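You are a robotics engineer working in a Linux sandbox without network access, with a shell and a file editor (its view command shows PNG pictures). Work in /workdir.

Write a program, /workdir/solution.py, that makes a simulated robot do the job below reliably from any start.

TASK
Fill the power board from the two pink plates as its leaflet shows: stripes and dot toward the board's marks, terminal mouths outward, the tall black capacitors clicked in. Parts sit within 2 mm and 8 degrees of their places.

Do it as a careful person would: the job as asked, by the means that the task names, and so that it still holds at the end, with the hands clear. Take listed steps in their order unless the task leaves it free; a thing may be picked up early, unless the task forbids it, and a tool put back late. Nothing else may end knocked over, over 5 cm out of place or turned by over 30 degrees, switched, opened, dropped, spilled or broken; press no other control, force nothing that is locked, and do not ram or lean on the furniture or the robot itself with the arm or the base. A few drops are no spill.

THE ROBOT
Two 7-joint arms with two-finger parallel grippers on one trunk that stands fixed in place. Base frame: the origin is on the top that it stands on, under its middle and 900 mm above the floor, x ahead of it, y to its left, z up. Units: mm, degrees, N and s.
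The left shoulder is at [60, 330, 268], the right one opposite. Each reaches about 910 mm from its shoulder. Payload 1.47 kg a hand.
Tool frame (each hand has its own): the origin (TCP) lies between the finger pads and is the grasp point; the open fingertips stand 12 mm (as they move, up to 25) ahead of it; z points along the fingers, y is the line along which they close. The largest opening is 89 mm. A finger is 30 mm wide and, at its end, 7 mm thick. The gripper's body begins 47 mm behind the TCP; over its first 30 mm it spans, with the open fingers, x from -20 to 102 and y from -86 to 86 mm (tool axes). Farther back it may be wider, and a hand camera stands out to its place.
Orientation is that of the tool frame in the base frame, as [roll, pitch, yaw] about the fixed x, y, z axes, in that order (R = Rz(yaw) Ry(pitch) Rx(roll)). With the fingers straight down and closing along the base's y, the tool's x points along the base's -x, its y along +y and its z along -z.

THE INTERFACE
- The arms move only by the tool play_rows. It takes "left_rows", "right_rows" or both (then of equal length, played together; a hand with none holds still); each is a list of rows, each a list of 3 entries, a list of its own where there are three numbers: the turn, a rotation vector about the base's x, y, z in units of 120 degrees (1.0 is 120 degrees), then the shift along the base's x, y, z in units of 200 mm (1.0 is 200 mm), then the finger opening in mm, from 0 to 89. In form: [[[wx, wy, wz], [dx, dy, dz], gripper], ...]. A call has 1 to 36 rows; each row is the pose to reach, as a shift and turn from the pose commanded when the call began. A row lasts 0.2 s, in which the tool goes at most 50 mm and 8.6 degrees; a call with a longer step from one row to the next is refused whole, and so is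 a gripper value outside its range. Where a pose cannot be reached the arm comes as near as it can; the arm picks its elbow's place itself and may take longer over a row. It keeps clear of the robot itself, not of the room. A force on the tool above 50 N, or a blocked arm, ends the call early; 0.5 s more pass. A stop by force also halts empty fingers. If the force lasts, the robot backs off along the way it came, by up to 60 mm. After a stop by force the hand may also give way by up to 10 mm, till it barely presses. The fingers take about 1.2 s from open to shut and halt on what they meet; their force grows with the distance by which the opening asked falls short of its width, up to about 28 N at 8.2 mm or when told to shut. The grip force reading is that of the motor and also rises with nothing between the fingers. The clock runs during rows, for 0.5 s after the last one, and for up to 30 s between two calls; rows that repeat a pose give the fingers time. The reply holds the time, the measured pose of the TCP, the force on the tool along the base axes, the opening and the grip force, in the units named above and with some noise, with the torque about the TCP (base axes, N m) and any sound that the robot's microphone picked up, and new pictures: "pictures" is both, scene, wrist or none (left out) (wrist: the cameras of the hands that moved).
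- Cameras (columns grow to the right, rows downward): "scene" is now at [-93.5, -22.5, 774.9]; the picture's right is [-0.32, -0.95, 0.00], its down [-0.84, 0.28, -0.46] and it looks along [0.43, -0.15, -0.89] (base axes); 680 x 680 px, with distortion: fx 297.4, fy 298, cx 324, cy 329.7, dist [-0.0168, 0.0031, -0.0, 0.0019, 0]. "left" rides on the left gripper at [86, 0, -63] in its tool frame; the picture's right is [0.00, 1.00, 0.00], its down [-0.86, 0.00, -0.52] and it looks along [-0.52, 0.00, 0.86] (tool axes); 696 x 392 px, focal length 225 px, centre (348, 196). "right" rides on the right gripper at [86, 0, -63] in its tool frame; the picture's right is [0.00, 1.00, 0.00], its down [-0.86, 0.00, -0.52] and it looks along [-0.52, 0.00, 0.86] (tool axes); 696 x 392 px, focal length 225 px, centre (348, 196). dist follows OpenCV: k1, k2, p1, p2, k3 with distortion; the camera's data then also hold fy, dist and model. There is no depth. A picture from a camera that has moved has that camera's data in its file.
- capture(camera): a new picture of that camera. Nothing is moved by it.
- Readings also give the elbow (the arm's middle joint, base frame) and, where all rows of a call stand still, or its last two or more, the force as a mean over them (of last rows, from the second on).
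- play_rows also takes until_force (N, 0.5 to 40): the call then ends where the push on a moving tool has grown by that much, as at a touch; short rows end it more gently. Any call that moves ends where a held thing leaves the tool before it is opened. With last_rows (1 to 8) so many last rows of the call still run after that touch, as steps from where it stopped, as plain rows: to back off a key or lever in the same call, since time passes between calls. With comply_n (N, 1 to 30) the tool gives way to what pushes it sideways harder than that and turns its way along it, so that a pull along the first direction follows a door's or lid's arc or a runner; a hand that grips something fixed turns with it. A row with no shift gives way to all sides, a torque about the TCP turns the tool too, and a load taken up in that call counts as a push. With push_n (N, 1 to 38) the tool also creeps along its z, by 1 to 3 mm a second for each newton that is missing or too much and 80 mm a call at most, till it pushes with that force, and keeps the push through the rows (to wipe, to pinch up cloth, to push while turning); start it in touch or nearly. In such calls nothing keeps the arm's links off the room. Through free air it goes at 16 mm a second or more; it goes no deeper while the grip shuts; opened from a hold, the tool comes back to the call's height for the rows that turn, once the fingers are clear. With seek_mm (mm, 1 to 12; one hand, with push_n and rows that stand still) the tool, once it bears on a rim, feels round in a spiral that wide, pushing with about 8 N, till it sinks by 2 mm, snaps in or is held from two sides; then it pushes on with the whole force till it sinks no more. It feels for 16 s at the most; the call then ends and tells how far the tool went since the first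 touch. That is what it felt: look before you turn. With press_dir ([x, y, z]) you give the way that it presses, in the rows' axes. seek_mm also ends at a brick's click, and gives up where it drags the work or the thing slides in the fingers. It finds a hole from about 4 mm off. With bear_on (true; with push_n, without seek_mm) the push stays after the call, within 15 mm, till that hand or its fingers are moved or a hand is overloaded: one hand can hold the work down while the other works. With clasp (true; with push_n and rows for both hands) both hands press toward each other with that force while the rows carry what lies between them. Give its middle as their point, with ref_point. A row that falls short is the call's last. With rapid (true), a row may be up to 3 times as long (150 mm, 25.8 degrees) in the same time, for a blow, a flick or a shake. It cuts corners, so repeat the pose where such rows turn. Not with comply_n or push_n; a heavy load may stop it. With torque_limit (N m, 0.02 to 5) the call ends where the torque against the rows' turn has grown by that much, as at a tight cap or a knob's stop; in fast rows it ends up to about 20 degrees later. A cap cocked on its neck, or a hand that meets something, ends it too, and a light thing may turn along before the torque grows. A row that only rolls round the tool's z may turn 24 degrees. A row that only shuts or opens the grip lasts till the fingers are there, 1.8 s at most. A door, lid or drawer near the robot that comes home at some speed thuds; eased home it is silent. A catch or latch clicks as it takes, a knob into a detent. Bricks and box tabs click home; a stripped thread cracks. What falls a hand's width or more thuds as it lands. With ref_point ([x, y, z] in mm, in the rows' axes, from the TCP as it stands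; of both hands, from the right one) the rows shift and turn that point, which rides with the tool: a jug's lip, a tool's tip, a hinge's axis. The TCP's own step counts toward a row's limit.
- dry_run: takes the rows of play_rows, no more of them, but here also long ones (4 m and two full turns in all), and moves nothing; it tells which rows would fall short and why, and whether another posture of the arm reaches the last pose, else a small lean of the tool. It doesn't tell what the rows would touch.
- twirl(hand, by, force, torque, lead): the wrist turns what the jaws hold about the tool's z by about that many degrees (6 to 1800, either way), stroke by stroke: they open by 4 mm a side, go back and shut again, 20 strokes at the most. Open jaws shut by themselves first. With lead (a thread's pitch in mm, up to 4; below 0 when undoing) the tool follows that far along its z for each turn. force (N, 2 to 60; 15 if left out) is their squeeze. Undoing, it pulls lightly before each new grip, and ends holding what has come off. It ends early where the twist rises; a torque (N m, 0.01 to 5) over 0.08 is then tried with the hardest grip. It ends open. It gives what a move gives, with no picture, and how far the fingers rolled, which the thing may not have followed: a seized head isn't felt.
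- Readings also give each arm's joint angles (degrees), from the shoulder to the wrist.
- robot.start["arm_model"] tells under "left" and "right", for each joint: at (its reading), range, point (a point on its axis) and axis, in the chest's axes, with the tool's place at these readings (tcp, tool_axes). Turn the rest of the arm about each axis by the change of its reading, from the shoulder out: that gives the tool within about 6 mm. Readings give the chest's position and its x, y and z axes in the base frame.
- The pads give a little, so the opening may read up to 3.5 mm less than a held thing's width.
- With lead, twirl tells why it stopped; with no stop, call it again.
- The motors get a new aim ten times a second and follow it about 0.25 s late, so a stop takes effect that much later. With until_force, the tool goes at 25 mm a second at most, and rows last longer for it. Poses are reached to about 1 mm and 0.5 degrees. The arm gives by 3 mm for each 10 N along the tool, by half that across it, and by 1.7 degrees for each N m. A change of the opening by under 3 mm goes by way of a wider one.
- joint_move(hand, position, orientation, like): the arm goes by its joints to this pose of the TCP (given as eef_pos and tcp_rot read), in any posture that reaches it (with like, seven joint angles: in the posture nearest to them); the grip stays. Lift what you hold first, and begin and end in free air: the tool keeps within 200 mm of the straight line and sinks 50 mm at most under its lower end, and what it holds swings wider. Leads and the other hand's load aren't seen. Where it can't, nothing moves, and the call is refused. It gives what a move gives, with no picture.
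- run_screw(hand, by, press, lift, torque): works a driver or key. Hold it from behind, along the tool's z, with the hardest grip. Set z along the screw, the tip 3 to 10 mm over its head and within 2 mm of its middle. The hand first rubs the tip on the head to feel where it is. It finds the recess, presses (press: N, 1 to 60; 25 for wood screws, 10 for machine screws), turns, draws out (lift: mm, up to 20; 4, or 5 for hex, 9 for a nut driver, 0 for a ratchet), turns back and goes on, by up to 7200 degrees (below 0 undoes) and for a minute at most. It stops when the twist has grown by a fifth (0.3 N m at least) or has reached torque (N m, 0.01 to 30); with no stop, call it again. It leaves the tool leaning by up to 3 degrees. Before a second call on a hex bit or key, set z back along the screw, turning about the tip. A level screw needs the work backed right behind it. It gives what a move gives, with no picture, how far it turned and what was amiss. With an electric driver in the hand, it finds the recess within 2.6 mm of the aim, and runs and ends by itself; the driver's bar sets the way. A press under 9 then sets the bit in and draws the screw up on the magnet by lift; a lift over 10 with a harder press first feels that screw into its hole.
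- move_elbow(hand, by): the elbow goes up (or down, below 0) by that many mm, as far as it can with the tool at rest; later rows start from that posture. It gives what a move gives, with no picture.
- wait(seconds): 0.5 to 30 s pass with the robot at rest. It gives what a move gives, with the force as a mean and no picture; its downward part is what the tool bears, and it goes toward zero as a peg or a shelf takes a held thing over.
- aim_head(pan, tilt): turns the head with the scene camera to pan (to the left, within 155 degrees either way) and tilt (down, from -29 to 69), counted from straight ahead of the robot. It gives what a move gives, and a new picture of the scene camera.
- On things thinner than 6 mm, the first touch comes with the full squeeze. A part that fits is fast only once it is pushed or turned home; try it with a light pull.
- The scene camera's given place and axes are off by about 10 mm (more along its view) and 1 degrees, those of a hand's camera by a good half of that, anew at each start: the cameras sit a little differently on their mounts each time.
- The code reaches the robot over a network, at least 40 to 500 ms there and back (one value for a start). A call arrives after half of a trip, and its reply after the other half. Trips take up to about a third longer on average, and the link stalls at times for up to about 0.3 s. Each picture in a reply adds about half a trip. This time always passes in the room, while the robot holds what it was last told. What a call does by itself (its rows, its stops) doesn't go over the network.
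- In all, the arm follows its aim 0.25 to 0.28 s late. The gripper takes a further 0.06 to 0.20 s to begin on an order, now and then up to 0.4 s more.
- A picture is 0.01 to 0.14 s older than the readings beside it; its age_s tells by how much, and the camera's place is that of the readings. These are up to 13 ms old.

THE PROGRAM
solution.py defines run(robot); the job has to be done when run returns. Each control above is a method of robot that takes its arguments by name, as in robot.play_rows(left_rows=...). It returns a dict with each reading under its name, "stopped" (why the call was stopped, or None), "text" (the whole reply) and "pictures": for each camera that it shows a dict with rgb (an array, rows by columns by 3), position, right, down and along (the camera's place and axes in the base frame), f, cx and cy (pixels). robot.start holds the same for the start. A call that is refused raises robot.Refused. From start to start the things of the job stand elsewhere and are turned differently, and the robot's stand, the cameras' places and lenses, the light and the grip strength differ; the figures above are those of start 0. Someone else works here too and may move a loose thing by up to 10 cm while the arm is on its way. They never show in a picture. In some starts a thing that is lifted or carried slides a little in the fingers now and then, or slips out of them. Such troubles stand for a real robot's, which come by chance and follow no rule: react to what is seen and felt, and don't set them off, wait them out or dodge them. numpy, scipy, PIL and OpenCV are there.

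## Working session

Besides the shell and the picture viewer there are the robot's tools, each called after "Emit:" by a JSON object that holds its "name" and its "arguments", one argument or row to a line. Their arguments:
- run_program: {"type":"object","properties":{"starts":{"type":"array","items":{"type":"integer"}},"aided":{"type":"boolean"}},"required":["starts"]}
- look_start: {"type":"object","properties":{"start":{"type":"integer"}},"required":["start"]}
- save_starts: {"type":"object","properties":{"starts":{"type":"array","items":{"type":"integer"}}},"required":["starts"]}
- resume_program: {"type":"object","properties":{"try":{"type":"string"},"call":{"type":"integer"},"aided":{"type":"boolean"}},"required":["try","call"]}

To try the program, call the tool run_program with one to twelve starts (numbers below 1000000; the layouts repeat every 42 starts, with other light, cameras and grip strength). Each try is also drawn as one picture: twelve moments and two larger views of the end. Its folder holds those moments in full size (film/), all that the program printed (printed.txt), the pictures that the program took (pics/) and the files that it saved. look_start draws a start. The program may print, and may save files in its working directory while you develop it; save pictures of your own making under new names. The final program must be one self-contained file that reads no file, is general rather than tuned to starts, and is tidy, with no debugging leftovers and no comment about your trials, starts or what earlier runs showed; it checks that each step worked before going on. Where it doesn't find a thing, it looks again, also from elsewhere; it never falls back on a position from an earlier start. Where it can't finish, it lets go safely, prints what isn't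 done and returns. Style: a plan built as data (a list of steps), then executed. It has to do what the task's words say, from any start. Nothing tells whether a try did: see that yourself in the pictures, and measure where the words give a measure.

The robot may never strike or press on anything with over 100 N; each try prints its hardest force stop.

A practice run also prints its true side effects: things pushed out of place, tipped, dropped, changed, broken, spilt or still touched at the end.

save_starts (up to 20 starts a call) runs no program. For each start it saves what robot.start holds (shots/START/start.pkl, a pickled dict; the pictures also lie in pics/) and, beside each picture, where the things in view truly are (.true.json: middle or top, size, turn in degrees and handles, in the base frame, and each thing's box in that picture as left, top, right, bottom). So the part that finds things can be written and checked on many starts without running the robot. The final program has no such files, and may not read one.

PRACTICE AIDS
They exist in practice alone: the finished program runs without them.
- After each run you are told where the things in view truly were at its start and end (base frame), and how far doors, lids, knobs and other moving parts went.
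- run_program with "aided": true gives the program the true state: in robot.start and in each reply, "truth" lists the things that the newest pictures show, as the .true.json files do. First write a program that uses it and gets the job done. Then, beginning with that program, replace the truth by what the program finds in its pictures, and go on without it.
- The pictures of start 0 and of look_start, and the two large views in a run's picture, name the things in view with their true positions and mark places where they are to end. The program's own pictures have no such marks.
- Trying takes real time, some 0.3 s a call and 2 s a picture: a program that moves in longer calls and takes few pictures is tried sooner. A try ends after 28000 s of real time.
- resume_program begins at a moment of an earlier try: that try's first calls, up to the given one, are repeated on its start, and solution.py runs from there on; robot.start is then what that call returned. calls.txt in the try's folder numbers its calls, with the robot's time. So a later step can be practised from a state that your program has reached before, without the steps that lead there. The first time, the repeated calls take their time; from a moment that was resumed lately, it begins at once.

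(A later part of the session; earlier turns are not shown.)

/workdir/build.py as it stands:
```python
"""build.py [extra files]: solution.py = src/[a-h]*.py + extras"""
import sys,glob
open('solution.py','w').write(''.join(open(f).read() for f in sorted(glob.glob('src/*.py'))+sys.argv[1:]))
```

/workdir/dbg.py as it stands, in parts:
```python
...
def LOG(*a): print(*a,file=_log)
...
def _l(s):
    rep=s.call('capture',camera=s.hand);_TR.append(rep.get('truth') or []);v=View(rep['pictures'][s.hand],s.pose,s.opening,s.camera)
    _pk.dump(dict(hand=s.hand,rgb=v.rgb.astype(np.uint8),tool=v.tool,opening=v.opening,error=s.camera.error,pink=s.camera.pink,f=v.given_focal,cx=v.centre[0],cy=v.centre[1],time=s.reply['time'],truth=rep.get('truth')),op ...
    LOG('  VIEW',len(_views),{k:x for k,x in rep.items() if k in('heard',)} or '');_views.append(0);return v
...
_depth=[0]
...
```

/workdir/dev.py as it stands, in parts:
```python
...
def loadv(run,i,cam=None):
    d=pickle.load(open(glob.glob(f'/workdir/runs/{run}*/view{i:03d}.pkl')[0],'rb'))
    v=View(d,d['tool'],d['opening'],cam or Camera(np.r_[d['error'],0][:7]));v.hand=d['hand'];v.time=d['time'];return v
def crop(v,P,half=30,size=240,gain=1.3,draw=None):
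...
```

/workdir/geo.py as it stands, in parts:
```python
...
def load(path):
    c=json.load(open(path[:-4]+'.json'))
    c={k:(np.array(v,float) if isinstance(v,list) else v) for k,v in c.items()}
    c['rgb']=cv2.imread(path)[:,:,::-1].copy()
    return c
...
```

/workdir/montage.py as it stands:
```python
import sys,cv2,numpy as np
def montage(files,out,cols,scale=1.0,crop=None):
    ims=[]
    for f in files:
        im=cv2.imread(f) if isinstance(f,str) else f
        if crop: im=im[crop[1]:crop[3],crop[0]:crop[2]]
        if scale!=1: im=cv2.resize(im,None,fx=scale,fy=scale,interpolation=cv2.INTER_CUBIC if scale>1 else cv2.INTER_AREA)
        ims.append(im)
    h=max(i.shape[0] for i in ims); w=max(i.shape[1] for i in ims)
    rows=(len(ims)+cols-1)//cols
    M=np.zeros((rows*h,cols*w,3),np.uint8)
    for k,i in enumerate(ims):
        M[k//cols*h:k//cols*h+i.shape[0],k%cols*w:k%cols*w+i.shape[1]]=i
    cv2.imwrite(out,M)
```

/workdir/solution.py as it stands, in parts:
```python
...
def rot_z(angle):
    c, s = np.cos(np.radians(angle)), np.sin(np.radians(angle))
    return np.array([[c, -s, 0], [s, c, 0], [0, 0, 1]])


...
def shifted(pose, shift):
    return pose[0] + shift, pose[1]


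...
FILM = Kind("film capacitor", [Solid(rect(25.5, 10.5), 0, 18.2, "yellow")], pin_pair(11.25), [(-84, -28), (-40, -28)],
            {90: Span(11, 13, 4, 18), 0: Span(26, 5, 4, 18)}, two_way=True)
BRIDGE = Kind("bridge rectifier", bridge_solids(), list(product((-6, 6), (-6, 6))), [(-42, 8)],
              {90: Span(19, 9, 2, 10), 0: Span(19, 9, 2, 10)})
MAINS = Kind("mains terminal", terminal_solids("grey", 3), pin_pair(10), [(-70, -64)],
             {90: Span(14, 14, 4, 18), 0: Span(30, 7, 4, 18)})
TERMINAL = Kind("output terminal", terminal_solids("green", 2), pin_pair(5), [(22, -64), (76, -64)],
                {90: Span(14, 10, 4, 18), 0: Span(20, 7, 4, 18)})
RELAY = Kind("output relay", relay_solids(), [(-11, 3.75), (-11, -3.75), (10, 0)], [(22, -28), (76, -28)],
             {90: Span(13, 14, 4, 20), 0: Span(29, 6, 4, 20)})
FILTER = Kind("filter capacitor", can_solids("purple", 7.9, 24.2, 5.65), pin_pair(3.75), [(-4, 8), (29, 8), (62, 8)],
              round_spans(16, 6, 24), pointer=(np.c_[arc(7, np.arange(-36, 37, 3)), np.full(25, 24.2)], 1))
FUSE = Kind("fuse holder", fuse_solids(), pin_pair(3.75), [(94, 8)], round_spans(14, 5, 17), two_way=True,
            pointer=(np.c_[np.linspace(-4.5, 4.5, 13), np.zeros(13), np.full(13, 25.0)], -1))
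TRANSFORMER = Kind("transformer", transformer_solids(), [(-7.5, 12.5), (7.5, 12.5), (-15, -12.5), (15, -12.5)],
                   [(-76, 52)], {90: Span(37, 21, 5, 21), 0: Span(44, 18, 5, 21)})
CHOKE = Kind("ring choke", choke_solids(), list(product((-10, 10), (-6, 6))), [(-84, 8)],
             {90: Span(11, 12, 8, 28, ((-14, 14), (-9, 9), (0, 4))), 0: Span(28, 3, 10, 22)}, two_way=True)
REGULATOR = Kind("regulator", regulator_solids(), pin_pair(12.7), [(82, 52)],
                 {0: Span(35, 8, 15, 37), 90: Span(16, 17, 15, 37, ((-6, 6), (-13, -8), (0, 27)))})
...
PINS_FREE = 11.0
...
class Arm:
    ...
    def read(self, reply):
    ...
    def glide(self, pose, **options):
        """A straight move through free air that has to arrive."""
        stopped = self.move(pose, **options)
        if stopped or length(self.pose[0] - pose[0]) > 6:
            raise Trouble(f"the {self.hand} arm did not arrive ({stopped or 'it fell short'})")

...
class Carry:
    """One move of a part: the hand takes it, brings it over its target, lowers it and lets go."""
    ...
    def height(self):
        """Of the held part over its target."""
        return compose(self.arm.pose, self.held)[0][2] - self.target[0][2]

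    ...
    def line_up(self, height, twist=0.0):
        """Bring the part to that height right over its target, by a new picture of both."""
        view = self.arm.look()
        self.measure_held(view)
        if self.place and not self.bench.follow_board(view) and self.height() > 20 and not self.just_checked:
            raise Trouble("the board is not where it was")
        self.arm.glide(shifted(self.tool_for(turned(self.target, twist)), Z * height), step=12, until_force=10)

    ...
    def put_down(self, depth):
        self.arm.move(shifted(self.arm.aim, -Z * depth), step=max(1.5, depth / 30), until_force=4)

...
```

```bash
cd /workdir && cat src/h_hold.py src/f_search.py; sed -n 150,222p src/d_parts.py
```

```text
# ---------------------------------------------------------------- choosing how to hold a part

HOVER = 60.0
FINGER_PLAYS = (4.0, 2.0)


def block_of(part):
    return Block(part.pose, part.kind.ranges - [(0, 0), (0, 0), (PIN_LENGTH, 0)], part.kind.round)


@dataclass
class Room:
    """What a hand has to mind: furniture, surfaces, things on them, and (hand, tool pose) pairs that failed."""
    furniture: list
    floors: list
    things: list
    barred: list


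@dataclass
class Hold:
    """A way to hold a part: the tool's pose in the part's frame, and the fingers' width on it and when open."""
    tool: tuple
    width: float
    opening: float
    cost: float
    rough: bool = False     # not on two flat faces


@dataclass
class Lump:
    """All that matters of a thing for choosing a hold."""
    hull: np.ndarray
    spans: dict
    round: bool = False


@dataclass
class Way:
    """A free way down to a tool pose, along the fingers or not, the arm's posture where it begins, and its cost."""
    slant: bool
    joints: np.ndarray
    cost: float


@dataclass
class Move:
    """A hand that takes a part from one pose to another with one hold."""
    hand: str
    hold: Hold
    start: tuple
    target: tuple
    cost: float


def tilt_cost(rotation, up):
    """How far the tool is from pointing down; the hand can lean farther with its camera on the high side."""
    x, y, z = up @ rotation
    lean, tilt = np.degrees([np.arctan2(-x, -z), np.arcsin(np.clip(y, -1, 1))])
    return abs(lean) / 20 + abs(tilt) / 10 if -67 < lean < 47 and abs(tilt) < 32 else np.inf


def tool_turns(kind, ups):
    """The tool's orientations in the part's frame that suit it with either direction on top, the best first."""
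    spans = list(kind.spans.items())
    for up in ups:
        if kind.round and abs(up[2]) < 0.7:
            spans = [(np.degrees(np.arctan2(up[1], up[0])) + 90 + roll, kind.spans[0]) for roll in (0, 15, -15, 30, -30)]
            break
    turns = []
    for (rank, (closing, span)), side, lean in product(enumerate(spans), (90, -90), range(-180, 180, 5)):
        rotation = pointing_down(closing + side, lean)
        turns.append((rank / (2 if kind.round else 1) + sum(tilt_cost(rotation, up) for up in ups), span, rotation))
    return sorted((turn for turn in turns if turn[0] < np.inf), key=lambda turn: turn[0])


@lru_cache(maxsize=None)
def fingertip_points(width, opening):
    points = np.vstack([finger_points(round(width)), finger_points(round(opening))])
    return points[points[:, 2] > fingertip_reach(width) - 30]


def holds_with(span, rotation, ends, room):
    """Holds with the tool turned so, that leave the fingers room at both ends: the best, and one to either side."""
    across = np.cross(Z, rotation[:, 1])
    face = np.array([a * across + z * Z for a, z in product(np.linspace(-span.half, span.half, 9),
                                                            np.linspace(span.low, span.high, 13))]) @ rotation
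    middle = face.mean(axis=0)
    xs, zs = (axis.ravel() for axis in np.meshgrid(np.arange(-21, 22, 3), np.arange(-15, 24)))
    tips = middle + np.c_[xs, 0 * xs, zs]
    behind = tips[:, None] - face
    share = np.mean((np.abs(behind[..., 0]) < 14.5) & (behind[..., 2] > 0.4) & (behind[..., 2] < 40), axis=1)
    costs = 6 * (share.max() - share) + np.abs(xs) / 7 + zs / 50
    places = (tips - Z * fingertip_reach(span.width)) @ rotation.T
    for play in FINGER_PLAYS:
        opening, free = span.width + 2 * play, np.where(share > 0.17, 10.0, 0.0)
        for thinning, end in product((9, 1), ends):
            usable = free > 1.1
            if usable.any():
                points = places[usable, None] + fingertip_points(span.width, opening)[::thinning] @ rotation.T
                free[usable] = np.minimum(free[usable], gap(room.floors + room.things, to_world(end, points)))
                if span.wider:
                    free[usable] *= box_distance(points, span.wider).min(axis=1) > 0.5
        total = np.where(free > 1.1, costs + np.maximum(0, 3 - free) / 2 + (FINGER_PLAYS[0] - play), np.inf)
        best = {np.argmin(np.where(side, total, np.inf)) for side in (True, xs > 5, xs < -5)}
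        holds = [Hold((places[k], rotation), span.width, opening, total[k]) for k in best if total[k] < np.inf]
        if holds:
            return sorted(holds, key=lambda hold: hold.cost)
    return []


def carrying_height(points, blocks):
    """How far a hand's load has to rise to be free of the blocks round it, and no farther."""
    around = np.vstack([points + shift for shift in np.c_[disc(28, sides=8), np.zeros(8)]])
    return next((height for height in range(24, int(HOVER), 3) if gap(blocks, around + Z * height) > 9), HOVER)


def ways_to(hand, tool, opening, load, room, near=None, arriving=True, height=HOVER, strict=True):
    """Free ways down to a tool pose from that height over it; a move that is under way is not held to the full margins."""
    if strict and any(hand == other and length(tool[0] - pose[0]) < 10 and angle_between(tool[1], pose[1]) < 12
                      for other, pose in room.barred):
        return
    near_things, near_furniture = (0.7, 5) if strict else (-1.5, 2)
    points, cargo = to_world(tool, hand_points(opening)), to_world(tool, load)

    def is_clear(joints):
        return arm_clearance(hand, joints, opening, load, room.furniture) > near_furniture

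    for slant in (False, True) if tool[1][2, 2] > -0.995 else (False,):
        hover = lift_offset(tool[1], height, slant)
        offsets = np.array([0 * Z, Z * PINS_FREE / 2, *np.linspace(Z * PINS_FREE, hover, 6)])[:, None]
        if gap(room.furniture, np.vstack([points, points + hover])) < near_furniture:
            continue
        space = gap(room.floors + room.things, points + offsets).min()
        if arriving or slant:
            space = min(space, gap(room.things, cargo + offsets[0 if arriving else 3:]).min())
        for upper in postures(hand, shifted(tool, hover), near) if space > near_things else ():
            lower = follow(hand, upper, tool) if is_clear(upper) else None
            if lower is not None and is_clear(lower) and link_gap(hand, lower, room.floors + room.things) > near_furniture:
                yield Way(slant, upper, strain(hand, upper) / 2 + (0 if near is None else abs(upper - near).max() / 150))


def best_move(kind, starts, targets, room, hands, limit=np.inf):
    """The best way to take a part from one of `starts` to one of `targets` that costs less than `limit`, or None.

    Either list holds poses that are alike for the fingers, with the same side on top.
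    """
    def best_way(hand, hold, poses, near, arriving):
        load = to_local(hold.tool, kind.hull)
        ways = ((pose, way) for pose in poses
                for way in islice(ways_to(hand, compose(pose, hold.tool), hold.opening, load, room, near, arriving), 1))
        return min(islice(ways, 4), key=lambda pair: pair[1].cost, default=(None, None))

    best, ends = None, (starts[0], targets[0])
    for turn_cost, span, rotation in tool_turns(kind, [end[1][2] for end in ends]):
        if turn_cost > limit:
            break
        for hold, (order, hand) in product(holds_with(span, rotation, ends, room), enumerate(hands)):
            least = turn_cost + hold.cost + 4 * order
            if least > limit or (len(starts) > len(targets) and not best_way(hand, hold, targets, None, True)[1]):
                continue
            start, first = best_way(hand, hold, starts, None, False)
            target, last = best_way(hand, hold, targets, first.joints, True) if first else (None, None)
            if last:
                cost = least + first.cost + last.cost
                if best is None or cost < best.cost:
                    best, limit = Move(hand, hold, start, target, cost), min(limit, cost - 2, least + 2)
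    return best


# ---------------------------------------------------------------- finding a part that has fallen

LOOSE = np.array([3, 3, 3, 6, 6, 6])


def without(view, parts):
    """A copy of a view in which the pixels that known parts account for count as hidden."""
    masks = np.zeros(view.colours[:-1].shape, np.uint8)
    for part in parts:
        for solid in part.solids if to_local(view.pose, part.middle)[2] > 50 else ():
            outline = cv2.convexHull(np.round(view.project(to_world(part.pose, solid.corners))).astype(np.int32))
            cv2.fillConvexPoly(masks[colour_index(solid.colour)], outline, 1)
            cv2.polylines(masks[colour_index(solid.colour)], [outline], True, 1, 3)
    rest = copy(view)
    rest.colours = view.colours * (1 - (masks * view.colours[:-1]).max(axis=0))
    return rest


def resting_likeness(views, kind, spots, turn_step, count):
    """The ways in which a part can rest over the origin, and the likeness of each on each of the spots."""
    ups = rest_ups(kind) + [Z] * (len(kind.pins) == 2)
    rests = [rest_pose(kind, up, 0 * Z, yaw) for up, yaw in product(ups, range(0, 360, turn_step))]
    return rests, np.array([likeness(views, kind, rotation, spots + place, count) for place, rotation in rests])


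def what_is_new(view, earlier, moves, parts):
    """A copy of a view with colours only where it differs from an earlier one and no known part accounts for that.

    `moves` are pairs of a block that may have been moved since, and its pose at that time.
    """
    points = view.on_level(np.dstack(np.indices(view.rgb.shape[:2])[::-1]), PLATE_HEIGHT)
    for block, then in moves:
        on_it = block.distance(points) < 6
        points[on_it] = to_world(then, to_local(block.pose, points[on_it]))
    now, before = (np.log(cv2.blur(rgb, (2, 2)).clip(0) + 20) for rgb in (view.rgb, earlier.sample(earlier.project(points))))
    now -= np.median(now - before, axis=(0, 1))
    change = np.min([np.abs(now - np.roll(before, shift, (0, 1))).max(axis=2)
                     for shift in product((-1, 0, 1), repeat=2)], axis=0)
    new = without(view, parts)
    new.colours *= np.clip(change / 0.08 - 1, 0, 1)
    new.colours[colour_index("white")], new.colours[-1] = 0, view.colours[-1]
    return new


def likely_spots(view, kind, spots):
    """The spots at which the picture may show the part, the likeliest first."""
    own = view.colours[[colour_index(solid.colour) for solid in kind.solids]].max(axis=0)
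    pixels = view.project(spots + Z * 10).astype(np.float32)
    promise = cv2.remap(cv2.blur(own, (9, 9)), pixels[None], None, cv2.INTER_LINEAR)[0]
    spots = spots[np.argsort(-promise)[:min(1500, np.sum(promise > 0.1))]]
    scores = resting_likeness([view], kind, spots, 45, 72)[1].max(axis=0) if len(spots) else np.zeros(1)
    while scores.max() > 0.2:
        spot = spots[scores.argmax()]
        yield scores.max(), spot
        scores[np.linalg.norm(spots - spot, axis=1) < 30] = 0


def about_middle(kind, pose, rotation):
    """The pose with another orientation and the same middle."""
    return to_world(pose, kind.middle) - rotation @ kind.middle, rotation


def polish(views, kind, pose):
    """Tilt and shift a rough pose till its colours fit best; gives the pose and its likeness."""
    random = np.random.default_rng(0)
    for turn, shift in ((14, 2.5), (10, 2), (6, 1.2), (4, 0.8)):
        shifts = np.array(list(product((0, -shift, shift), repeat=3)))
        tries = [pose] + [about_middle(kind, pose, rot_vec(random.normal(0, turn, 3)) @ pose[1]) for _ in range(14)]
        scores = np.array([likeness(views, kind, rotation, place + shifts, 200) for place, rotation in tries])
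        best, move = np.unravel_index(scores.argmax(), scores.shape)
        pose = shifted(tries[best], shifts[move])
    return pose, scores.max()


def pin_evidence(views, part, others):
    """How clearly thin lines show in the pictures where the part has its pins."""
    total = 0.0
    for view, tip in product(views, part.kind.tips):
        points = tip + np.linspace(0.6, 4.6, 6)[:, None] * Z
        eye = to_local(part.pose, view.pose[0])
        behind = np.min([solid.entry(eye, points - eye) for solid in part.solids], axis=0) < 1
        points = to_world(part.pose, points)
        shown = ~behind & ~covered(view, points, others) & view.inside(view.project(points), 6)
        if shown.sum() > 2:
            across = np.cross(part.pose[1][:, 2], points[0] - view.pose[0])
            lines = points[shown] + np.arange(-2.4, 2.5, 0.4)[:, None, None] * across / length(across)
            light = np.log(view.sample(view.project(lines)).clip(0) + 20)
            left, middle, right = light[:-8], light[4:-4], light[8:]
            ridge = np.abs(middle - (left + right) / 2) - np.abs(left - right) / 2
            total += min(ridge.mean(axis=(1, 2)).max(), 0.25) - 0.05
    return total


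def same_outline(kind):
    """The turns about a part's middle that leave its outline about as it is."""
    sides = np.ptp(kind.ranges, axis=1)
    return [turn for turn in Rotation.create_group("O").as_matrix()
            if np.abs(np.abs(turn) @ sides - sides).max() < 4.9 + 3 * (kind is TRANSFORMER)
            and not (kind.round and abs(turn[1, 1] - 1) > 0.1) and not (kind.two_way and turn[1, 1] + turn[1, 0] < -0.1)]


def judge(views, kind, pose, doubt, others):
    """Fit a pose by the part's edges; gives the evidence for it, the pose, and the share of the edges borne out."""
    pose, share = fit_part(views, Part(kind, pose), doubt, others, searches=(6, 4, 2.5, 1.5, 1.5))
    part = Part(kind, spun_to_mark(views, Part(kind, pose), others) if kind.round else pose)
    return evidence_for(views, part, share, others) + 200 * pin_evidence(views, part, others), part.pose, share


def is_alike(kind, first, second):
    return any(angle_between(first[1] @ rot_z(turn), second[1]) < 25 for turn in ((0, 180) if kind.two_way else (0,)))


def recognise(views, kind, spot, others, expected):
    """The part that best explains what lies or stands about `spot`, in any attitude, and how well: 1 or more is good.

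    Poses with the pins where they are in one of the expected poses count for more.
    """
    def is_like(pose, other):
        return length(pose[0] - other[0]) < 4 and pose[1][:, 2] @ other[1][:, 2] > (0.997 if is_level(other) else 0.95)

    def weighed(start):
        stands = is_level(start) and any(is_like(start, other) for other in expected)
        evidence, pose, share = judge(views, kind, start, STANDING if stands else LOOSE, others)
        return evidence + 60 * len(views) * any(is_like(pose, other) for other in expected), pose, share

    views = [without(view, others) for view in views]
    spots = (spot + grid(15, 15, 3)[..., None, :] + np.array([-5, 2, 10, 18])[:, None] * Z).reshape(-1, 3)
    rests, scores = resting_likeness(views, kind, spots, 20, 60)
    if scores.max() < 0.3:
        return None, 0.0
    rough, turns = [], same_outline(kind)
    for index in np.argsort(-scores.max(axis=1)):
        pose = shifted(rests[index], spots[scores[index].argmax()])
        if len(rough) < 6 and all(length(pose[0] - other[0]) > 45 or angle_between(pose[1], other[1]) > 35 for other in rough):
            rough.append(pose)
    fits = [weighed(pose) for pose in expected + [polish(views, kind, pose)[0] for pose in rough]]
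    for _ in range(2):
        best = max(fits, key=lambda fit: fit[0])[1]
        fits += [weighed(about_middle(kind, best, best[1] @ turn)) for turn in turns]
        fits += [weighed(shifted(best, side * axis)) for axis, side in product(best[1].T, (-4.5, 4.5))]
    evidence, pose, share = max(fits, key=lambda fit: fit[0])
    rival = max([fit[0] for fit in fits if not is_alike(kind, fit[1], pose)], default=0)
    quality = min(likeness(views, kind, pose[1], pose[0][None], 320)[0] / 0.55, share / 0.58, evidence / len(views) / 100)
    return Part(kind, pose, sure=evidence - rival > 100), quality
    kind: Kind
    pose: tuple
    sure: bool = True       # which way round it is
    place: tuple = None     # on the board, once it is set

    @property
    def solids(self):
        return self.kind.solids

    @property
    def middle(self):
        return to_world(self.pose, self.kind.middle)


@dataclass
class Assembly:
    """Solids that move as one."""
    solids: list
    pose: tuple


def pin_pair(half):
    return [(-half, 0), (half, 0)]


def round_spans(diameter, low, high):
    return {direction: Span(diameter, 0, low, high) for direction in (90, 60, 120, 0, 30, 150)}


FILM = Kind("film capacitor", [Solid(rect(25.5, 10.5), 0, 18.2, "yellow")], pin_pair(11.25), [(-84, -28), (-40, -28)],
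            {90: Span(11, 13, 4, 18), 0: Span(26, 5, 4, 18)}, two_way=True)
BRIDGE = Kind("bridge rectifier", bridge_solids(), list(product((-6, 6), (-6, 6))), [(-42, 8)],
              {90: Span(19, 9, 2, 10), 0: Span(19, 9, 2, 10)})
MAINS = Kind("mains terminal", terminal_solids("grey", 3), pin_pair(10), [(-70, -64)],
             {90: Span(14, 14, 4, 18), 0: Span(30, 7, 4, 18)})
TERMINAL = Kind("output terminal", terminal_solids("green", 2), pin_pair(5), [(22, -64), (76, -64)],
                {90: Span(14, 10, 4, 18), 0: Span(20, 7, 4, 18)})
RELAY = Kind("output relay", relay_solids(), [(-11, 3.75), (-11, -3.75), (10, 0)], [(22, -28), (76, -28)],
             {90: Span(13, 14, 4, 20), 0: Span(29, 6, 4, 20)})
FILTER = Kind("filter capacitor", can_solids("purple", 7.9, 24.2, 5.65), pin_pair(3.75), [(-4, 8), (29, 8), (62, 8)],
              round_spans(16, 6, 24), pointer=(np.c_[arc(7, np.arange(-36, 37, 3)), np.full(25, 24.2)], 1))
FUSE = Kind("fuse holder", fuse_solids(), pin_pair(3.75), [(94, 8)], round_spans(14, 5, 17), two_way=True,
            pointer=(np.c_[np.linspace(-4.5, 4.5, 13), np.zeros(13), np.full(13, 25.0)], -1))
TRANSFORMER = Kind("transformer", transformer_solids(), [(-7.5, 12.5), (7.5, 12.5), (-15, -12.5), (15, -12.5)],
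                   [(-76, 52)], {90: Span(37, 21, 5, 21), 0: Span(44, 18, 5, 21)})
CHOKE = Kind("ring choke", choke_solids(), list(product((-10, 10), (-6, 6))), [(-84, 8)],
             {90: Span(11, 12, 8, 28, ((-14, 14), (-9, 9), (0, 4))), 0: Span(28, 3, 10, 22)}, two_way=True)
REGULATOR = Kind("regulator", regulator_solids(), pin_pair(12.7), [(82, 52)],
                 {0: Span(35, 8, 15, 37), 90: Span(16, 17, 15, 37, ((-6, 6), (-13, -8), (0, 27)))})
SNAP_IN = Kind("snap-in capacitor", can_solids("black", 12.25, 39.6, 8.9), pin_pair(5), [(-14, 52), (30, 52)],
               round_spans(25, 15, 39), clicks=True,
               pointer=(np.c_[arc(11, np.arange(-36, 37, 3)), np.full(25, 39.6)], 1))
# In the order of the leaflet's steps.
KINDS = (FILM, BRIDGE, MAINS, TERMINAL, RELAY, FILTER, FUSE, TRANSFORMER, CHOKE, REGULATOR, SNAP_IN)


def rest_pose(kind, up, spot, yaw):
    """A part's pose on a level surface, with its middle over `spot` and the direction `up` of its frame on top.

    A part on its side points with its pins toward `yaw`.
    """
    first = X if abs(up[2]) > 0.5 else -Z
    rotation = rot_z(yaw) @ np.array([first, np.cross(up, first), up])
    depth = kind.ranges[1, 1] if kind.round and abs(up[2]) < 0.5 else -(kind.hull @ up).min()
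    return spot - (rotation @ kind.middle) * (1, 1, 0) + Z * depth, rotation


def rest_ups(kind):
    """The directions of a part's frame that can be on top when it rests on a level surface."""
    sides = [rot_z(angle)[:, 0] for angle in range(0, 360, 60 if kind.round else 90)]
    return sides + [-Z] + [Z] * (len(kind.pins) > 2)
```

```bash
cd /workdir && export OMP_NUM_THREADS=1 OPENBLAS_NUM_THREADS=1 && rm -rf runs/025_start{304,320} && python - <<'E'
s=open('dbg.py').read()
s=s.replace("hand=s.hand,rgb=v.rgb.astype(np.uint8),","hand=s.hand,")
open('dbg.py','w').write(s)
s=open('dev.py').read()
s=s.replace("""    d=pickle.load(open(glob.glob(f'/workdir/runs/{run}*/view{i:03d}.pkl')[0],'rb'))
""","""    f=glob.glob(f'/workdir/runs/{run}*/view{i:03d}.pkl')[0];d=pickle.load(open(f,'rb'))
    if 'rgb' not in d: d['rgb']=cv2.imread(sorted(glob.glob(f[:-11]+'pics/*.png'),key=lambda f:int(f.split('/')[-1].split('_')[0]))[i+3])[...,::-1]
""")
open('dev.py','w').write(s)
E
cat > exp12.py <<'E'


# ---- practice only: in mid-job leave two parts on their pins while the program thinks they went in
_rng=np.random.default_rng();_ins=Carry.insert
_todo=[(CHOKE,CHOKE,TRANSFORMER,BRIDGE,RELAY)[_rng.integers(5)],(FILM,MAINS,TERMINAL,FILTER,FUSE,REGULATOR)[_rng.integers(6)]]
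def _i(s):
    if s.place and s.kind in _todo:
        _todo.remove(s.kind);s.line_up(PINS_FREE)
        s.arm.glide(shifted(s.arm.aim,rot_z(_rng.uniform(0,360))@X*_rng.uniform(1.7,2.6)));s.put_down(PINS_FREE+6)
        LOG('#### ON PINS',s.kind.name,'%.1f'%s.height());print('on pins',s.kind.name,'%.1f'%s.height())
    else: _ins(s)
Carry.insert=_i
_ps=pin_stand
def pin_stand(v,p,o,**k):
    _depth[0]+=1;r=_ps(v,p,o,**k);_depth[0]-=1
    if r: LOG('  PIN_STAND',p.kind.name,len(v))
    return r
E
python build.py dbg.py exp12.py && python -c "import solution"
```

```text
(no output)
```

Emit:
{"name": "run_program", "arguments": {
  "starts": [380,383,384,387,389,391,393,396],
  "aided": true
}}

```text
start 380: the program ran to its end; ended at 1295 s after 696 calls; force stops 0; side effects: none; picture: runs/027_start380/film.png
truly, at the start (base frame, mm): solder pallet middle [312.0, -223.0, 12.0], turned -104.0 degrees; potted transformer middle [358.0, 50.0, 25.0], turned -1.0 degrees; finned regulator middle [355.0, -22.0, 27.0], turned -91.0 degrees; ring choke middle [304.0, 50.0, 24.0], turned -91.0 degrees; bridge rectifier middle [303.0, -22.0, 14.0], turned -1.0 degrees; film capacitor middle [258.0, 51.0, 18.0], turned -91.0 degrees; film capacitor middle [257.0, -21.0, 18.0], turned -1.0 degrees; mains terminal middle [212.0, 14.0, 18.0], turned -91.0 degrees; filter capacitor middle [267.0, -443.0, 21.0], turned -89.0 degrees; filter capacitor middle [268.0, -491.0, 21.0], turned 91.0 degrees; filter capacitor middle [268.0, -539.0, 21.0], turned -179.0 degrees; upright fuse holder middle [174.0, -540.0, 21.0], turned 1.0 degrees; output relay middle [220.0, -453.0, 19.0], turned 91.0 degrees; output relay middle [220.0, -523.0, 19.0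], turned -89.0 degrees; output terminal middle [173.0, -444.0, 18.0], turned -89.0 degrees; output terminal middle [174.0, -492.0, 18.0], turned 91.0 degrees
truly, at the end (base frame, mm): solder pallet middle [312.0, -223.0, 12.0], turned -104.0 degrees; potted transformer middle [381.0, -162.0, 32.0], turned -104.0 degrees; finned regulator middle [341.0, -315.0, 35.0], turned -104.0 degrees; ring choke middle [340.0, -143.0, 31.0], turned -104.0 degrees; bridge rectifier middle [331.0, -184.0, 21.0], turned -104.0 degrees; film capacitor middle [295.0, -177.0, 25.0], turned -104.0 degrees; film capacitor middle [306.0, -135.0, 25.0], turned 76.0 degrees; mains terminal middle [267.0, -140.0, 25.0], turned -104.0 degrees; filter capacitor middle [306.0, -286.0, 28.0], turned -102.0 degrees; filter capacitor middle [321.0, -222.0, 28.0], turned -102.0 degrees; filter capacitor middle [314.0, -254.0, 28.0], turned -104.0 degrees; upright fuse holder middle [298.0, -316.0, 29.0], turned 77.0 degrees; output relay middle [267.0, -291.0, 26.0], turned -104.0 degrees; output relay middle [280.0, -238.0, 26.0], turned -104.0 degrees; output terminal middle [245.0, -229.0, 25.0], turned -104.0 degrees; output terminal middle [232.0, -282.0, 25.0], turned -104.0 degrees
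on pins filter capacitor 6.0
on pins ring choke 5.8
Trouble in 'set the filter capacitor at (-4, 8)': the fingers did not get hold of the filter capacitor
The board is filled.
views 204 worst [2.2 2.2] ['output 2.0 0 t0', 'output 2.2 0 t0', 'snap-i unseen', 'snap-i unseen'] cpu 262

start 383: the program ran to its end; ended at 3049 s after 1392 calls; force stops 0; side effects: none; picture: runs/027_start383/film.png
truly, at the start (base frame, mm): solder pallet middle [310.0, -215.0, 12.0], turned -106.0 degrees; potted transformer middle [322.0, 84.0, 25.0], turned -5.0 degrees; finned regulator middle [313.0, 13.0, 27.0], turned -95.0 degrees; ring choke middle [268.0, 89.0, 24.0], turned -95.0 degrees; bridge rectifier middle [262.0, 17.0, 14.0], turned -5.0 degrees; film capacitor middle [222.0, 93.0, 18.0], turned -95.0 degrees; film capacitor middle [216.0, 21.0, 18.0], turned -5.0 degrees; mains terminal middle [173.0, 58.0, 18.0], turned -95.0 degrees; filter capacitor middle [241.0, -426.0, 21.0], turned -86.0 degrees; filter capacitor middle [244.0, -474.0, 21.0], turned 94.0 degrees; filter capacitor middle [248.0, -522.0, 21.0], turned -176.0 degrees; upright fuse holder middle [154.0, -529.0, 21.0], turned 4.0 degrees; output relay middle [194.0, -440.0, 19.0], turned 94.0 degrees; output relay middle [199.0, -509.0, 19.0], turned -86.0 degrees; output terminal middle [147.0, -433.0, 18.0], turned -86.0 degrees; output terminal middle [151.0, -481.0, 18.0], turned 94.0 degrees
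truly, at the end (base frame, mm): solder pallet middle [310.0, -215.0, 12.0], turned -106.0 degrees; potted transformer middle [381.0, -155.0, 32.0], turned -106.0 degrees; finned regulator middle [336.0, -307.0, 35.0], turned -106.0 degrees; ring choke middle [341.0, -136.0, 31.0], turned -106.0 degrees; bridge rectifier middle [329.0, -177.0, 21.0], turned -106.0 degrees; film capacitor middle [306.0, -127.0, 25.0], turned -106.0 degrees; film capacitor middle [294.0, -168.0, 25.0], turned 74.0 degrees; mains terminal middle [267.0, -130.0, 25.0], turned -105.0 degrees; filter capacitor middle [310.0, -245.0, 28.0], turned -107.0 degrees; filter capacitor middle [319.0, -212.0, 28.0], turned -108.0 degrees; filter capacitor middle [301.0, -277.0, 28.0], turned -106.0 degrees; upright fuse holder middle [293.0, -307.0, 29.0], turned 75.0 degrees; output relay middle [263.0, -281.0, 26.0], turned -106.0 degrees; output relay middle [277.0, -228.0, 26.0], turned -104.0 degrees; output terminal middle [242.0, -219.0, 25.0], turned -106.0 degrees; output terminal middle [228.0, -271.0, 25.0], turned -106.0 degrees
on pins filter capacitor 6.1
Trouble in 'set the filter capacitor at (-4, 8)': the filter capacitor did not stay as it was put
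Trouble in 'set the filter capacitor at (-4, 8)': the filter capacitor did not stay as it was put
Trouble in 'set the filter capacitor at (-4, 8)': there is no room for the hand at the filter capacitor
Trouble in 'set the filter capacitor at (-4, 8)': the filter capacitor does not go into its holes
Trouble in 'set the filter capacitor at (-4, 8)': the right arm did not arrive (stopped in row 2 (right hand): the arm was blocked; the commanded pose is now the measured one)
on pins ring choke 5.9
Trouble in 'set the snap-in capacitor at (30, 52)': the right arm was stopped on its way (stopped (right hand): the held thing left the tool; the commanded pose is now the measured one)
Not done: check the filled board
views 376 worst [1.3 2.4] ['snap-i unseen', 'snap-i unseen'] cpu 539

start 384: the program ran to its end; ended at 1317 s after 736 calls; force stops 0; side effects: none; picture: runs/027_start384/film.png
truly, at the start (base frame, mm): solder pallet middle [285.0, -218.0, 12.0], turned -84.0 degrees; potted transformer middle [381.0, 105.0, 25.0], turned 7.0 degrees; finned regulator middle [387.0, 34.0, 27.0], turned -83.0 degrees; ring choke middle [327.0, 99.0, 24.0], turned -83.0 degrees; bridge rectifier middle [335.0, 28.0, 14.0], turned 7.0 degrees; film capacitor middle [281.0, 94.0, 18.0], turned -83.0 degrees; film capacitor middle [290.0, 23.0, 18.0], turned 7.0 degrees; mains terminal middle [240.0, 51.0, 18.0], turned -83.0 degrees; filter capacitor middle [323.0, -398.0, 21.0], turned -92.0 degrees; filter capacitor middle [321.0, -446.0, 21.0], turned 88.0 degrees; filter capacitor middle [320.0, -494.0, 21.0], turned 178.0 degrees; upright fuse holder middle [226.0, -491.0, 21.0], turned -2.0 degrees; output relay middle [274.0, -407.0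, 19.0], turned 88.0 degrees; output relay middle [272.0, -477.0, 19.0], turned -92.0 degrees; output terminal middle [229.0, -395.0, 18.0], turned -92.0 degrees; output terminal middle [227.0, -443.0, 18.0], turned 88.0 degrees
truly, at the end (base frame, mm): solder pallet middle [267.0, -169.0, 12.0], turned -89.0 degrees; potted transformer middle [319.0, -92.0, 32.0], turned -90.0 degrees; finned regulator middle [318.0, -250.0, 35.0], turned -89.0 degrees; ring choke middle [274.0, -85.0, 31.0], turned -90.0 degrees; bridge rectifier middle [275.0, -127.0, 21.0], turned -90.0 degrees; film capacitor middle [238.0, -86.0, 25.0], turned -89.0 degrees; film capacitor middle [239.0, -129.0, 25.0], turned 91.0 degrees; mains terminal middle [202.0, -100.0, 25.0], turned -90.0 degrees; filter capacitor middle [276.0, -231.0, 28.0], turned -91.0 degrees; filter capacitor middle [275.0, -165.0, 28.0], turned -85.0 degrees; filter capacitor middle [275.0, -198.0, 28.0], turned -89.0 degrees; upright fuse holder middle [276.0, -263.0, 29.0], turned 91.0 degrees; output relay middle [240.0, -246.0, 26.0], turned -90.0 degrees; output relay middle [239.0, -192.0, 26.0], turned -89.0 degrees; output terminal middle [203.0, -192.0, 25.0], turned -90.0 degrees; output terminal middle [204.0, -246.0, 25.0], turned -90.0 degrees
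on pins film capacitor 5.9
on pins output relay 5.6
Trouble in 'set the filter capacitor at (-4, 8)': the right arm did not arrive (stopped in row 1 (right hand): the held thing left the tool; the commanded pose is now the measured one)
The board is filled.
views 216 worst [1.  4.5] ['snap-i unseen', 'snap-i unseen'] cpu 204

start 387: the program ran to its end; ended at 2941 s after 1351 calls; force stops 0; side effects: none; picture: runs/027_start387/film.png
truly, at the start (base frame, mm): solder pallet middle [288.0, -225.0, 12.0], turned -81.0 degrees; potted transformer middle [360.0, 88.0, 25.0], turned -7.0 degrees; finned regulator middle [349.0, 17.0, 27.0], turned -97.0 degrees; ring choke middle [306.0, 95.0, 24.0], turned -97.0 degrees; bridge rectifier middle [297.0, 23.0, 14.0], turned -7.0 degrees; film capacitor middle [261.0, 101.0, 18.0], turned -97.0 degrees; film capacitor middle [252.0, 29.0, 18.0], turned -7.0 degrees; mains terminal middle [210.0, 69.0, 18.0], turned -97.0 degrees; filter capacitor middle [348.0, -430.0, 21.0], turned -95.0 degrees; filter capacitor middle [344.0, -478.0, 21.0], turned 85.0 degrees; filter capacitor middle [340.0, -526.0, 21.0], turned 175.0 degrees; upright fuse holder middle [246.0, -518.0, 21.0], turned -5.0 degrees; output relay middle [299.0, -436.0, 19.0], turned 85.0 degrees; output relay middle [293.0, -506.0, 19.0], turned -95.0 degrees; output terminal middle [254.0, -423.0, 18.0], turned -95.0 degrees; output terminal middle [250.0, -471.0, 18.0], turned 85.0 degrees
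truly, at the end (base frame, mm): solder pallet middle [288.0, -225.0, 12.0], turned -81.0 degrees; potted transformer middle [328.0, -142.0, 32.0], turned -81.0 degrees; finned regulator middle [351.0, -298.0, 35.0], turned -81.0 degrees; ring choke middle [283.0, -141.0, 31.0], turned -81.0 degrees; bridge rectifier middle [290.0, -182.0, 21.0], turned -81.0 degrees; film capacitor middle [255.0, -190.0, 25.0], turned -81.0 degrees; film capacitor middle [248.0, -147.0, 25.0], turned -81.0 degrees; mains terminal middle [215.0, -166.0, 25.0], turned -81.0 degrees; filter capacitor middle [306.0, -285.0, 28.0], turned -81.0 degrees; filter capacitor middle [295.0, -220.0, 28.0], turned 99.0 degrees; filter capacitor middle [301.0, -252.0, 28.0], turned -81.0 degrees; upright fuse holder middle [311.0, -316.0, 29.0], turned 99.0 degrees; output relay middle [264.0, -251.0, 26.0], turned -81.0 degrees; output relay middle [273.0, -304.0, 26.0], turned -81.0 degrees; output terminal middle [229.0, -257.0, 25.0], turned -81.0 degrees; output terminal middle [237.0, -310.0, 25.0], turned -81.0 degrees
on pins output relay 5.6
Trouble in 'set the output relay at (22, -28)': the right arm did not arrive (it fell short)
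on pins filter capacitor 6.1
Trouble in 'set the filter capacitor at (-4, 8)': the left arm did not arrive (stopped in row 5 (left hand): the arm was blocked (forearm on something outside); the commanded pose is now the measured one)
Trouble in 'set the filter capacitor at (-4, 8)': the filter capacitor did not stay as it was put
Trouble in 'set the filter capacitor at (-4, 8)': the right arm did not arrive (stopped in row 5 (right hand): the arm was blocked (forearm on something outside); the commanded pose is now the measured one)
Trouble in 'set the filter capacitor at (-4, 8)': the left arm did not arrive (stopped in row 3 (left hand): the arm was blocked (forearm on something outside); the commanded pose is now the measured one)
Trouble in 'set the filter capacitor at (-4, 8)': there is no room for the hand at the filter capacitor
Trouble in 'set the filter capacitor at (-4, 8)': the left arm did not arrive (stopped in row 2 (left hand): the arm was blocked (forearm on something outside); the commanded pose is now the measured one)
Trouble in 'set the filter capacitor at (29, 8)': the left arm did not arrive (stopped in row 3 (left hand): the arm was blocked (forearm on something outside); the commanded pose is now the measured one)
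Trouble in 'set the filter capacitor at (29, 8)': there is no room for the hand at the filter capacitor
Trouble in 'set the filter capacitor at (29, 8)': there is no room for the hand at the filter capacitor
Trouble in 'set the filter capacitor at (29, 8)': the right arm did not arrive (stopped in row 2 (right hand): the arm was blocked; the commanded pose is now the measured one)
Not done: set the filter capacitor at (-4, 8)
views 366 worst [  1.1 180. ] ['filter 0.5 180 t0', 'snap-i unseen', 'snap-i unseen'] cpu 491

start 389: the program ran to its end; ended at 1122 s after 621 calls; force stops 0; side effects: none; picture: runs/027_start389/film.png
truly, at the start (base frame, mm): solder pallet middle [273.0, -209.0, 12.0], turned -81.0 degrees; potted transformer middle [402.0, 88.0, 25.0], turned -13.0 degrees; finned regulator middle [384.0, 19.0, 27.0], turned -103.0 degrees; ring choke middle [349.0, 100.0, 24.0], turned -103.0 degrees; bridge rectifier middle [333.0, 30.0, 14.0], turned -13.0 degrees; film capacitor middle [305.0, 111.0, 18.0], turned -103.0 degrees; film capacitor middle [289.0, 41.0, 18.0], turned -13.0 degrees; mains terminal middle [251.0, 84.0, 18.0], turned -103.0 degrees; filter capacitor middle [289.0, -427.0, 21.0], turned -92.0 degrees; filter capacitor middle [287.0, -475.0, 21.0], turned 88.0 degrees; filter capacitor middle [286.0, -523.0, 21.0], turned 178.0 degrees; upright fuse holder middle [192.0, -520.0, 21.0], turned -2.0 degrees; output relay middle [240.0, -436.0, 19.0], turned 88.0 degrees; output relay middle [238.0, -506.0, 19.0], turned -92.0 degrees; output terminal middle [195.0, -424.0, 18.0], turned -92.0 degrees; output terminal middle [193.0, -472.0, 18.0], turned 88.0 degrees
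truly, at the end (base frame, mm): solder pallet middle [273.0, -209.0, 12.0], turned -81.0 degrees; potted transformer middle [312.0, -126.0, 32.0], turned -81.0 degrees; finned regulator middle [335.0, -281.0, 35.0], turned -81.0 degrees; ring choke middle [267.0, -124.0, 31.0], turned -81.0 degrees; bridge rectifier middle [274.0, -166.0, 21.0], turned -81.0 degrees; film capacitor middle [238.0, -173.0, 25.0], turned 99.0 degrees; film capacitor middle [232.0, -130.0, 25.0], turned -81.0 degrees; mains terminal middle [198.0, -150.0, 25.0], turned -81.0 degrees; filter capacitor middle [291.0, -269.0, 28.0], turned -81.0 degrees; filter capacitor middle [280.0, -203.0, 28.0], turned -82.0 degrees; filter capacitor middle [286.0, -236.0, 28.0], turned -80.0 degrees; upright fuse holder middle [295.0, -301.0, 29.0], turned 99.0 degrees; output relay middle [258.0, -288.0, 26.0], turned -81.0 degrees; output relay middle [249.0, -235.0, 26.0], turned -81.0 degrees; output terminal middle [213.0, -241.0, 25.0], turned -81.0 degrees; output terminal middle [222.0, -294.0, 25.0], turned -81.0 degrees
on pins ring choke 5.5
on pins regulator 6.4
The board is filled.
views 181 worst [1.5 1.2] ['snap-i unseen', 'snap-i unseen'] cpu 236

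start 391: the program ran to its end; ended at 1275 s after 760 calls; force stops 0; side effects: none; picture: runs/027_start391/film.png
truly, at the start (base frame, mm): solder pallet middle [295.0, -211.0, 12.0], turned -95.0 degrees; potted transformer middle [270.0, 53.0, 25.0], turned -1.0 degrees; finned regulator middle [267.0, -19.0, 27.0], turned -91.0 degrees; ring choke middle [216.0, 54.0, 24.0], turned -91.0 degrees; bridge rectifier middle [215.0, -18.0, 14.0], turned -1.0 degrees; film capacitor middle [170.0, 55.0, 18.0], turned -91.0 degrees; film capacitor middle [169.0, -17.0, 18.0], turned -1.0 degrees; mains terminal middle [123.0, 17.0, 18.0], turned -91.0 degrees; filter capacitor middle [317.0, -401.0, 21.0], turned -96.0 degrees; filter capacitor middle [313.0, -448.0, 21.0], turned 84.0 degrees; filter capacitor middle [308.0, -496.0, 21.0], turned 174.0 degrees; upright fuse holder middle [214.0, -487.0, 21.0], turned -6.0 degrees; output relay middle [269.0, -406.0, 19.0], turned 84.0 degrees; output relay middle [262.0, -475.0, 19.0], turned -96.0 degrees; output terminal middle [224.0, -391.0, 18.0], turned -96.0 degrees; output terminal middle [219.0, -439.0, 18.0], turned 84.0 degrees
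truly, at the end (base frame, mm): solder pallet middle [294.0, -210.0, 12.0], turned -94.0 degrees; potted transformer middle [352.0, -138.0, 32.0], turned -94.0 degrees; finned regulator middle [337.0, -296.0, 35.0], turned -94.0 degrees; ring choke middle [309.0, -127.0, 31.0], turned -94.0 degrees; bridge rectifier middle [305.0, -169.0, 21.0], turned -94.0 degrees; film capacitor middle [273.0, -125.0, 25.0], turned -94.0 degrees; film capacitor middle [270.0, -169.0, 25.0], turned 86.0 degrees; mains terminal middle [236.0, -135.0, 25.0], turned -94.0 degrees; filter capacitor middle [297.0, -273.0, 28.0], turned -95.0 degrees; filter capacitor middle [303.0, -207.0, 28.0], turned -95.0 degrees; filter capacitor middle [300.0, -239.0, 28.0], turned -95.0 degrees; upright fuse holder middle [295.0, -305.0, 29.0], turned -94.0 degrees; output relay middle [261.0, -284.0, 26.0], turned -94.0 degrees; output relay middle [264.0, -230.0, 26.0], turned -94.0 degrees; output terminal middle [229.0, -228.0, 25.0], turned -95.0 degrees; output terminal middle [224.0, -281.0, 25.0], turned -94.0 degrees
on pins fuse holder 6.0
Trouble in 'set the fuse holder at (94, 8)': the fuse holder did not get to its place
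on pins ring choke 5.2
The board is filled.
views 213 worst [1.2 0.6] ['snap-i unseen', 'snap-i unseen'] cpu 226

start 393: the program ran to its end; ended at 1026 s after 583 calls; force stops 0; side effects: none; picture: runs/027_start393/film.png
truly, at the start (base frame, mm): solder pallet middle [299.0, -204.0, 12.0], turned -88.0 degrees; potted transformer middle [429.0, 91.0, 25.0], turned -4.0 degrees; finned regulator middle [422.0, 19.0, 27.0], turned -94.0 degrees; ring choke middle [375.0, 94.0, 24.0], turned -94.0 degrees; bridge rectifier middle [371.0, 22.0, 14.0], turned -4.0 degrees; film capacitor middle [330.0, 97.0, 18.0], turned -94.0 degrees; film capacitor middle [325.0, 25.0, 18.0], turned -4.0 degrees; mains terminal middle [281.0, 62.0, 18.0], turned -94.0 degrees; filter capacitor middle [300.0, -425.0, 21.0], turned -100.0 degrees; filter capacitor middle [292.0, -472.0, 21.0], turned 80.0 degrees; filter capacitor middle [283.0, -519.0, 21.0], turned 170.0 degrees; upright fuse holder middle [191.0, -503.0, 21.0], turned -10.0 degrees; output relay middle [251.0, -426.0, 19.0], turned 80.0 degrees; output relay middle [239.0, -495.0, 19.0], turned -100.0 degrees; output terminal middle [208.0, -408.0, 18.0], turned -100.0 degrees; output terminal middle [199.0, -455.0, 18.0], turned 80.0 degrees
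truly, at the end (base frame, mm): solder pallet middle [247.0, -174.0, 12.0], turned -88.0 degrees; potted transformer middle [297.0, -96.0, 32.0], turned -89.0 degrees; finned regulator middle [299.0, -254.0, 35.0], turned -88.0 degrees; ring choke middle [253.0, -90.0, 31.0], turned -88.0 degrees; bridge rectifier middle [253.0, -132.0, 21.0], turned -88.0 degrees; film capacitor middle [217.0, -135.0, 25.0], turned -88.0 degrees; film capacitor middle [217.0, -90.0, 25.0], turned -88.0 degrees; mains terminal middle [181.0, -105.0, 25.0], turned -88.0 degrees; filter capacitor middle [257.0, -236.0, 28.0], turned -88.0 degrees; filter capacitor middle [255.0, -169.0, 28.0], turned -89.0 degrees; filter capacitor middle [255.0, -202.0, 28.0], turned -88.0 degrees; upright fuse holder middle [258.0, -268.0, 29.0], turned -88.0 degrees; output relay middle [221.0, -251.0, 26.0], turned -88.0 degrees; output relay middle [219.0, -197.0, 26.0], turned -88.0 degrees; output terminal middle [184.0, -197.0, 25.0], turned -88.0 degrees; output terminal middle [185.0, -251.0, 25.0], turned -88.0 degrees
on pins output terminal 6.1
on pins output relay 6.0
The board is filled.
views 167 worst [1.6 0.9] [] cpu 146

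start 396: the program ran to its end; ended at 1399 s after 709 calls; force stops 0; side effects: none; picture: runs/027_start396/film.png
truly, at the start (base frame, mm): solder pallet middle [272.0, -226.0, 12.0], turned -100.0 degrees; potted transformer middle [387.0, 77.0, 25.0], turned 1.0 degrees; finned regulator middle [386.0, 5.0, 27.0], turned -89.0 degrees; ring choke middle [333.0, 76.0, 24.0], turned -89.0 degrees; bridge rectifier middle [334.0, 4.0, 14.0], turned 1.0 degrees; film capacitor middle [287.0, 75.0, 18.0], turned -89.0 degrees; film capacitor middle [288.0, 3.0, 18.0], turned 1.0 degrees; mains terminal middle [242.0, 37.0, 18.0], turned -89.0 degrees; filter capacitor middle [321.0, -442.0, 21.0], turned -93.0 degrees; filter capacitor middle [319.0, -490.0, 21.0], turned 87.0 degrees; upright fuse holder middle [222.0, -533.0, 21.0], turned -3.0 degrees; output relay middle [273.0, -449.0, 19.0], turned 87.0 degrees; output relay middle [269.0, -519.0, 19.0], turned -93.0 degrees; output terminal middle [227.0, -437.0, 18.0], turned -93.0 degrees; output terminal middle [225.0, -485.0, 18.0], turned 87.0 degrees; snap-in capacitor middle [371.0, -452.0, 28.0], turned 87.0 degrees
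truly, at the end (base frame, mm): solder pallet middle [268.0, -224.0, 12.0], turned -99.0 degrees; potted transformer middle [332.0, -157.0, 32.0], turned -99.0 degrees; finned regulator middle [304.0, -313.0, 35.0], turned -100.0 degrees; ring choke middle [290.0, -142.0, 31.0], turned -100.0 degrees; bridge rectifier middle [282.0, -184.0, 21.0], turned -99.0 degrees; film capacitor middle [247.0, -180.0, 25.0], turned -99.0 degrees; film capacitor middle [254.0, -137.0, 25.0], turned -99.0 degrees; mains terminal middle [216.0, -145.0, 25.0], turned -100.0 degrees; filter capacitor middle [266.0, -287.0, 28.0], turned -99.0 degrees; filter capacitor middle [277.0, -221.0, 28.0], turned -98.0 degrees; filter capacitor middle [271.0, -253.0, 28.0], turned -98.0 degrees; upright fuse holder middle [261.0, -317.0, 29.0], turned -98.0 degrees; output relay middle [237.0, -241.0, 26.0], turned -99.0 degrees; output relay middle [228.0, -294.0, 26.0], turned -100.0 degrees; output terminal middle [201.0, -235.0, 25.0], turned -99.0 degrees; output terminal middle [192.0, -289.0, 25.0], turned -99.0 degrees
on pins fuse holder 5.7
Trouble in 'set the fuse holder at (94, 8)': the fingers did not get hold of the fuse holder
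Trouble in 'set the fuse holder at (94, 8)': the fingers did not get hold of the fuse holder
on pins ring choke 5.9
The board is filled.
views 206 worst [1.3 1.6] ['snap-i unseen', 'snap-i unseen'] cpu 237
```

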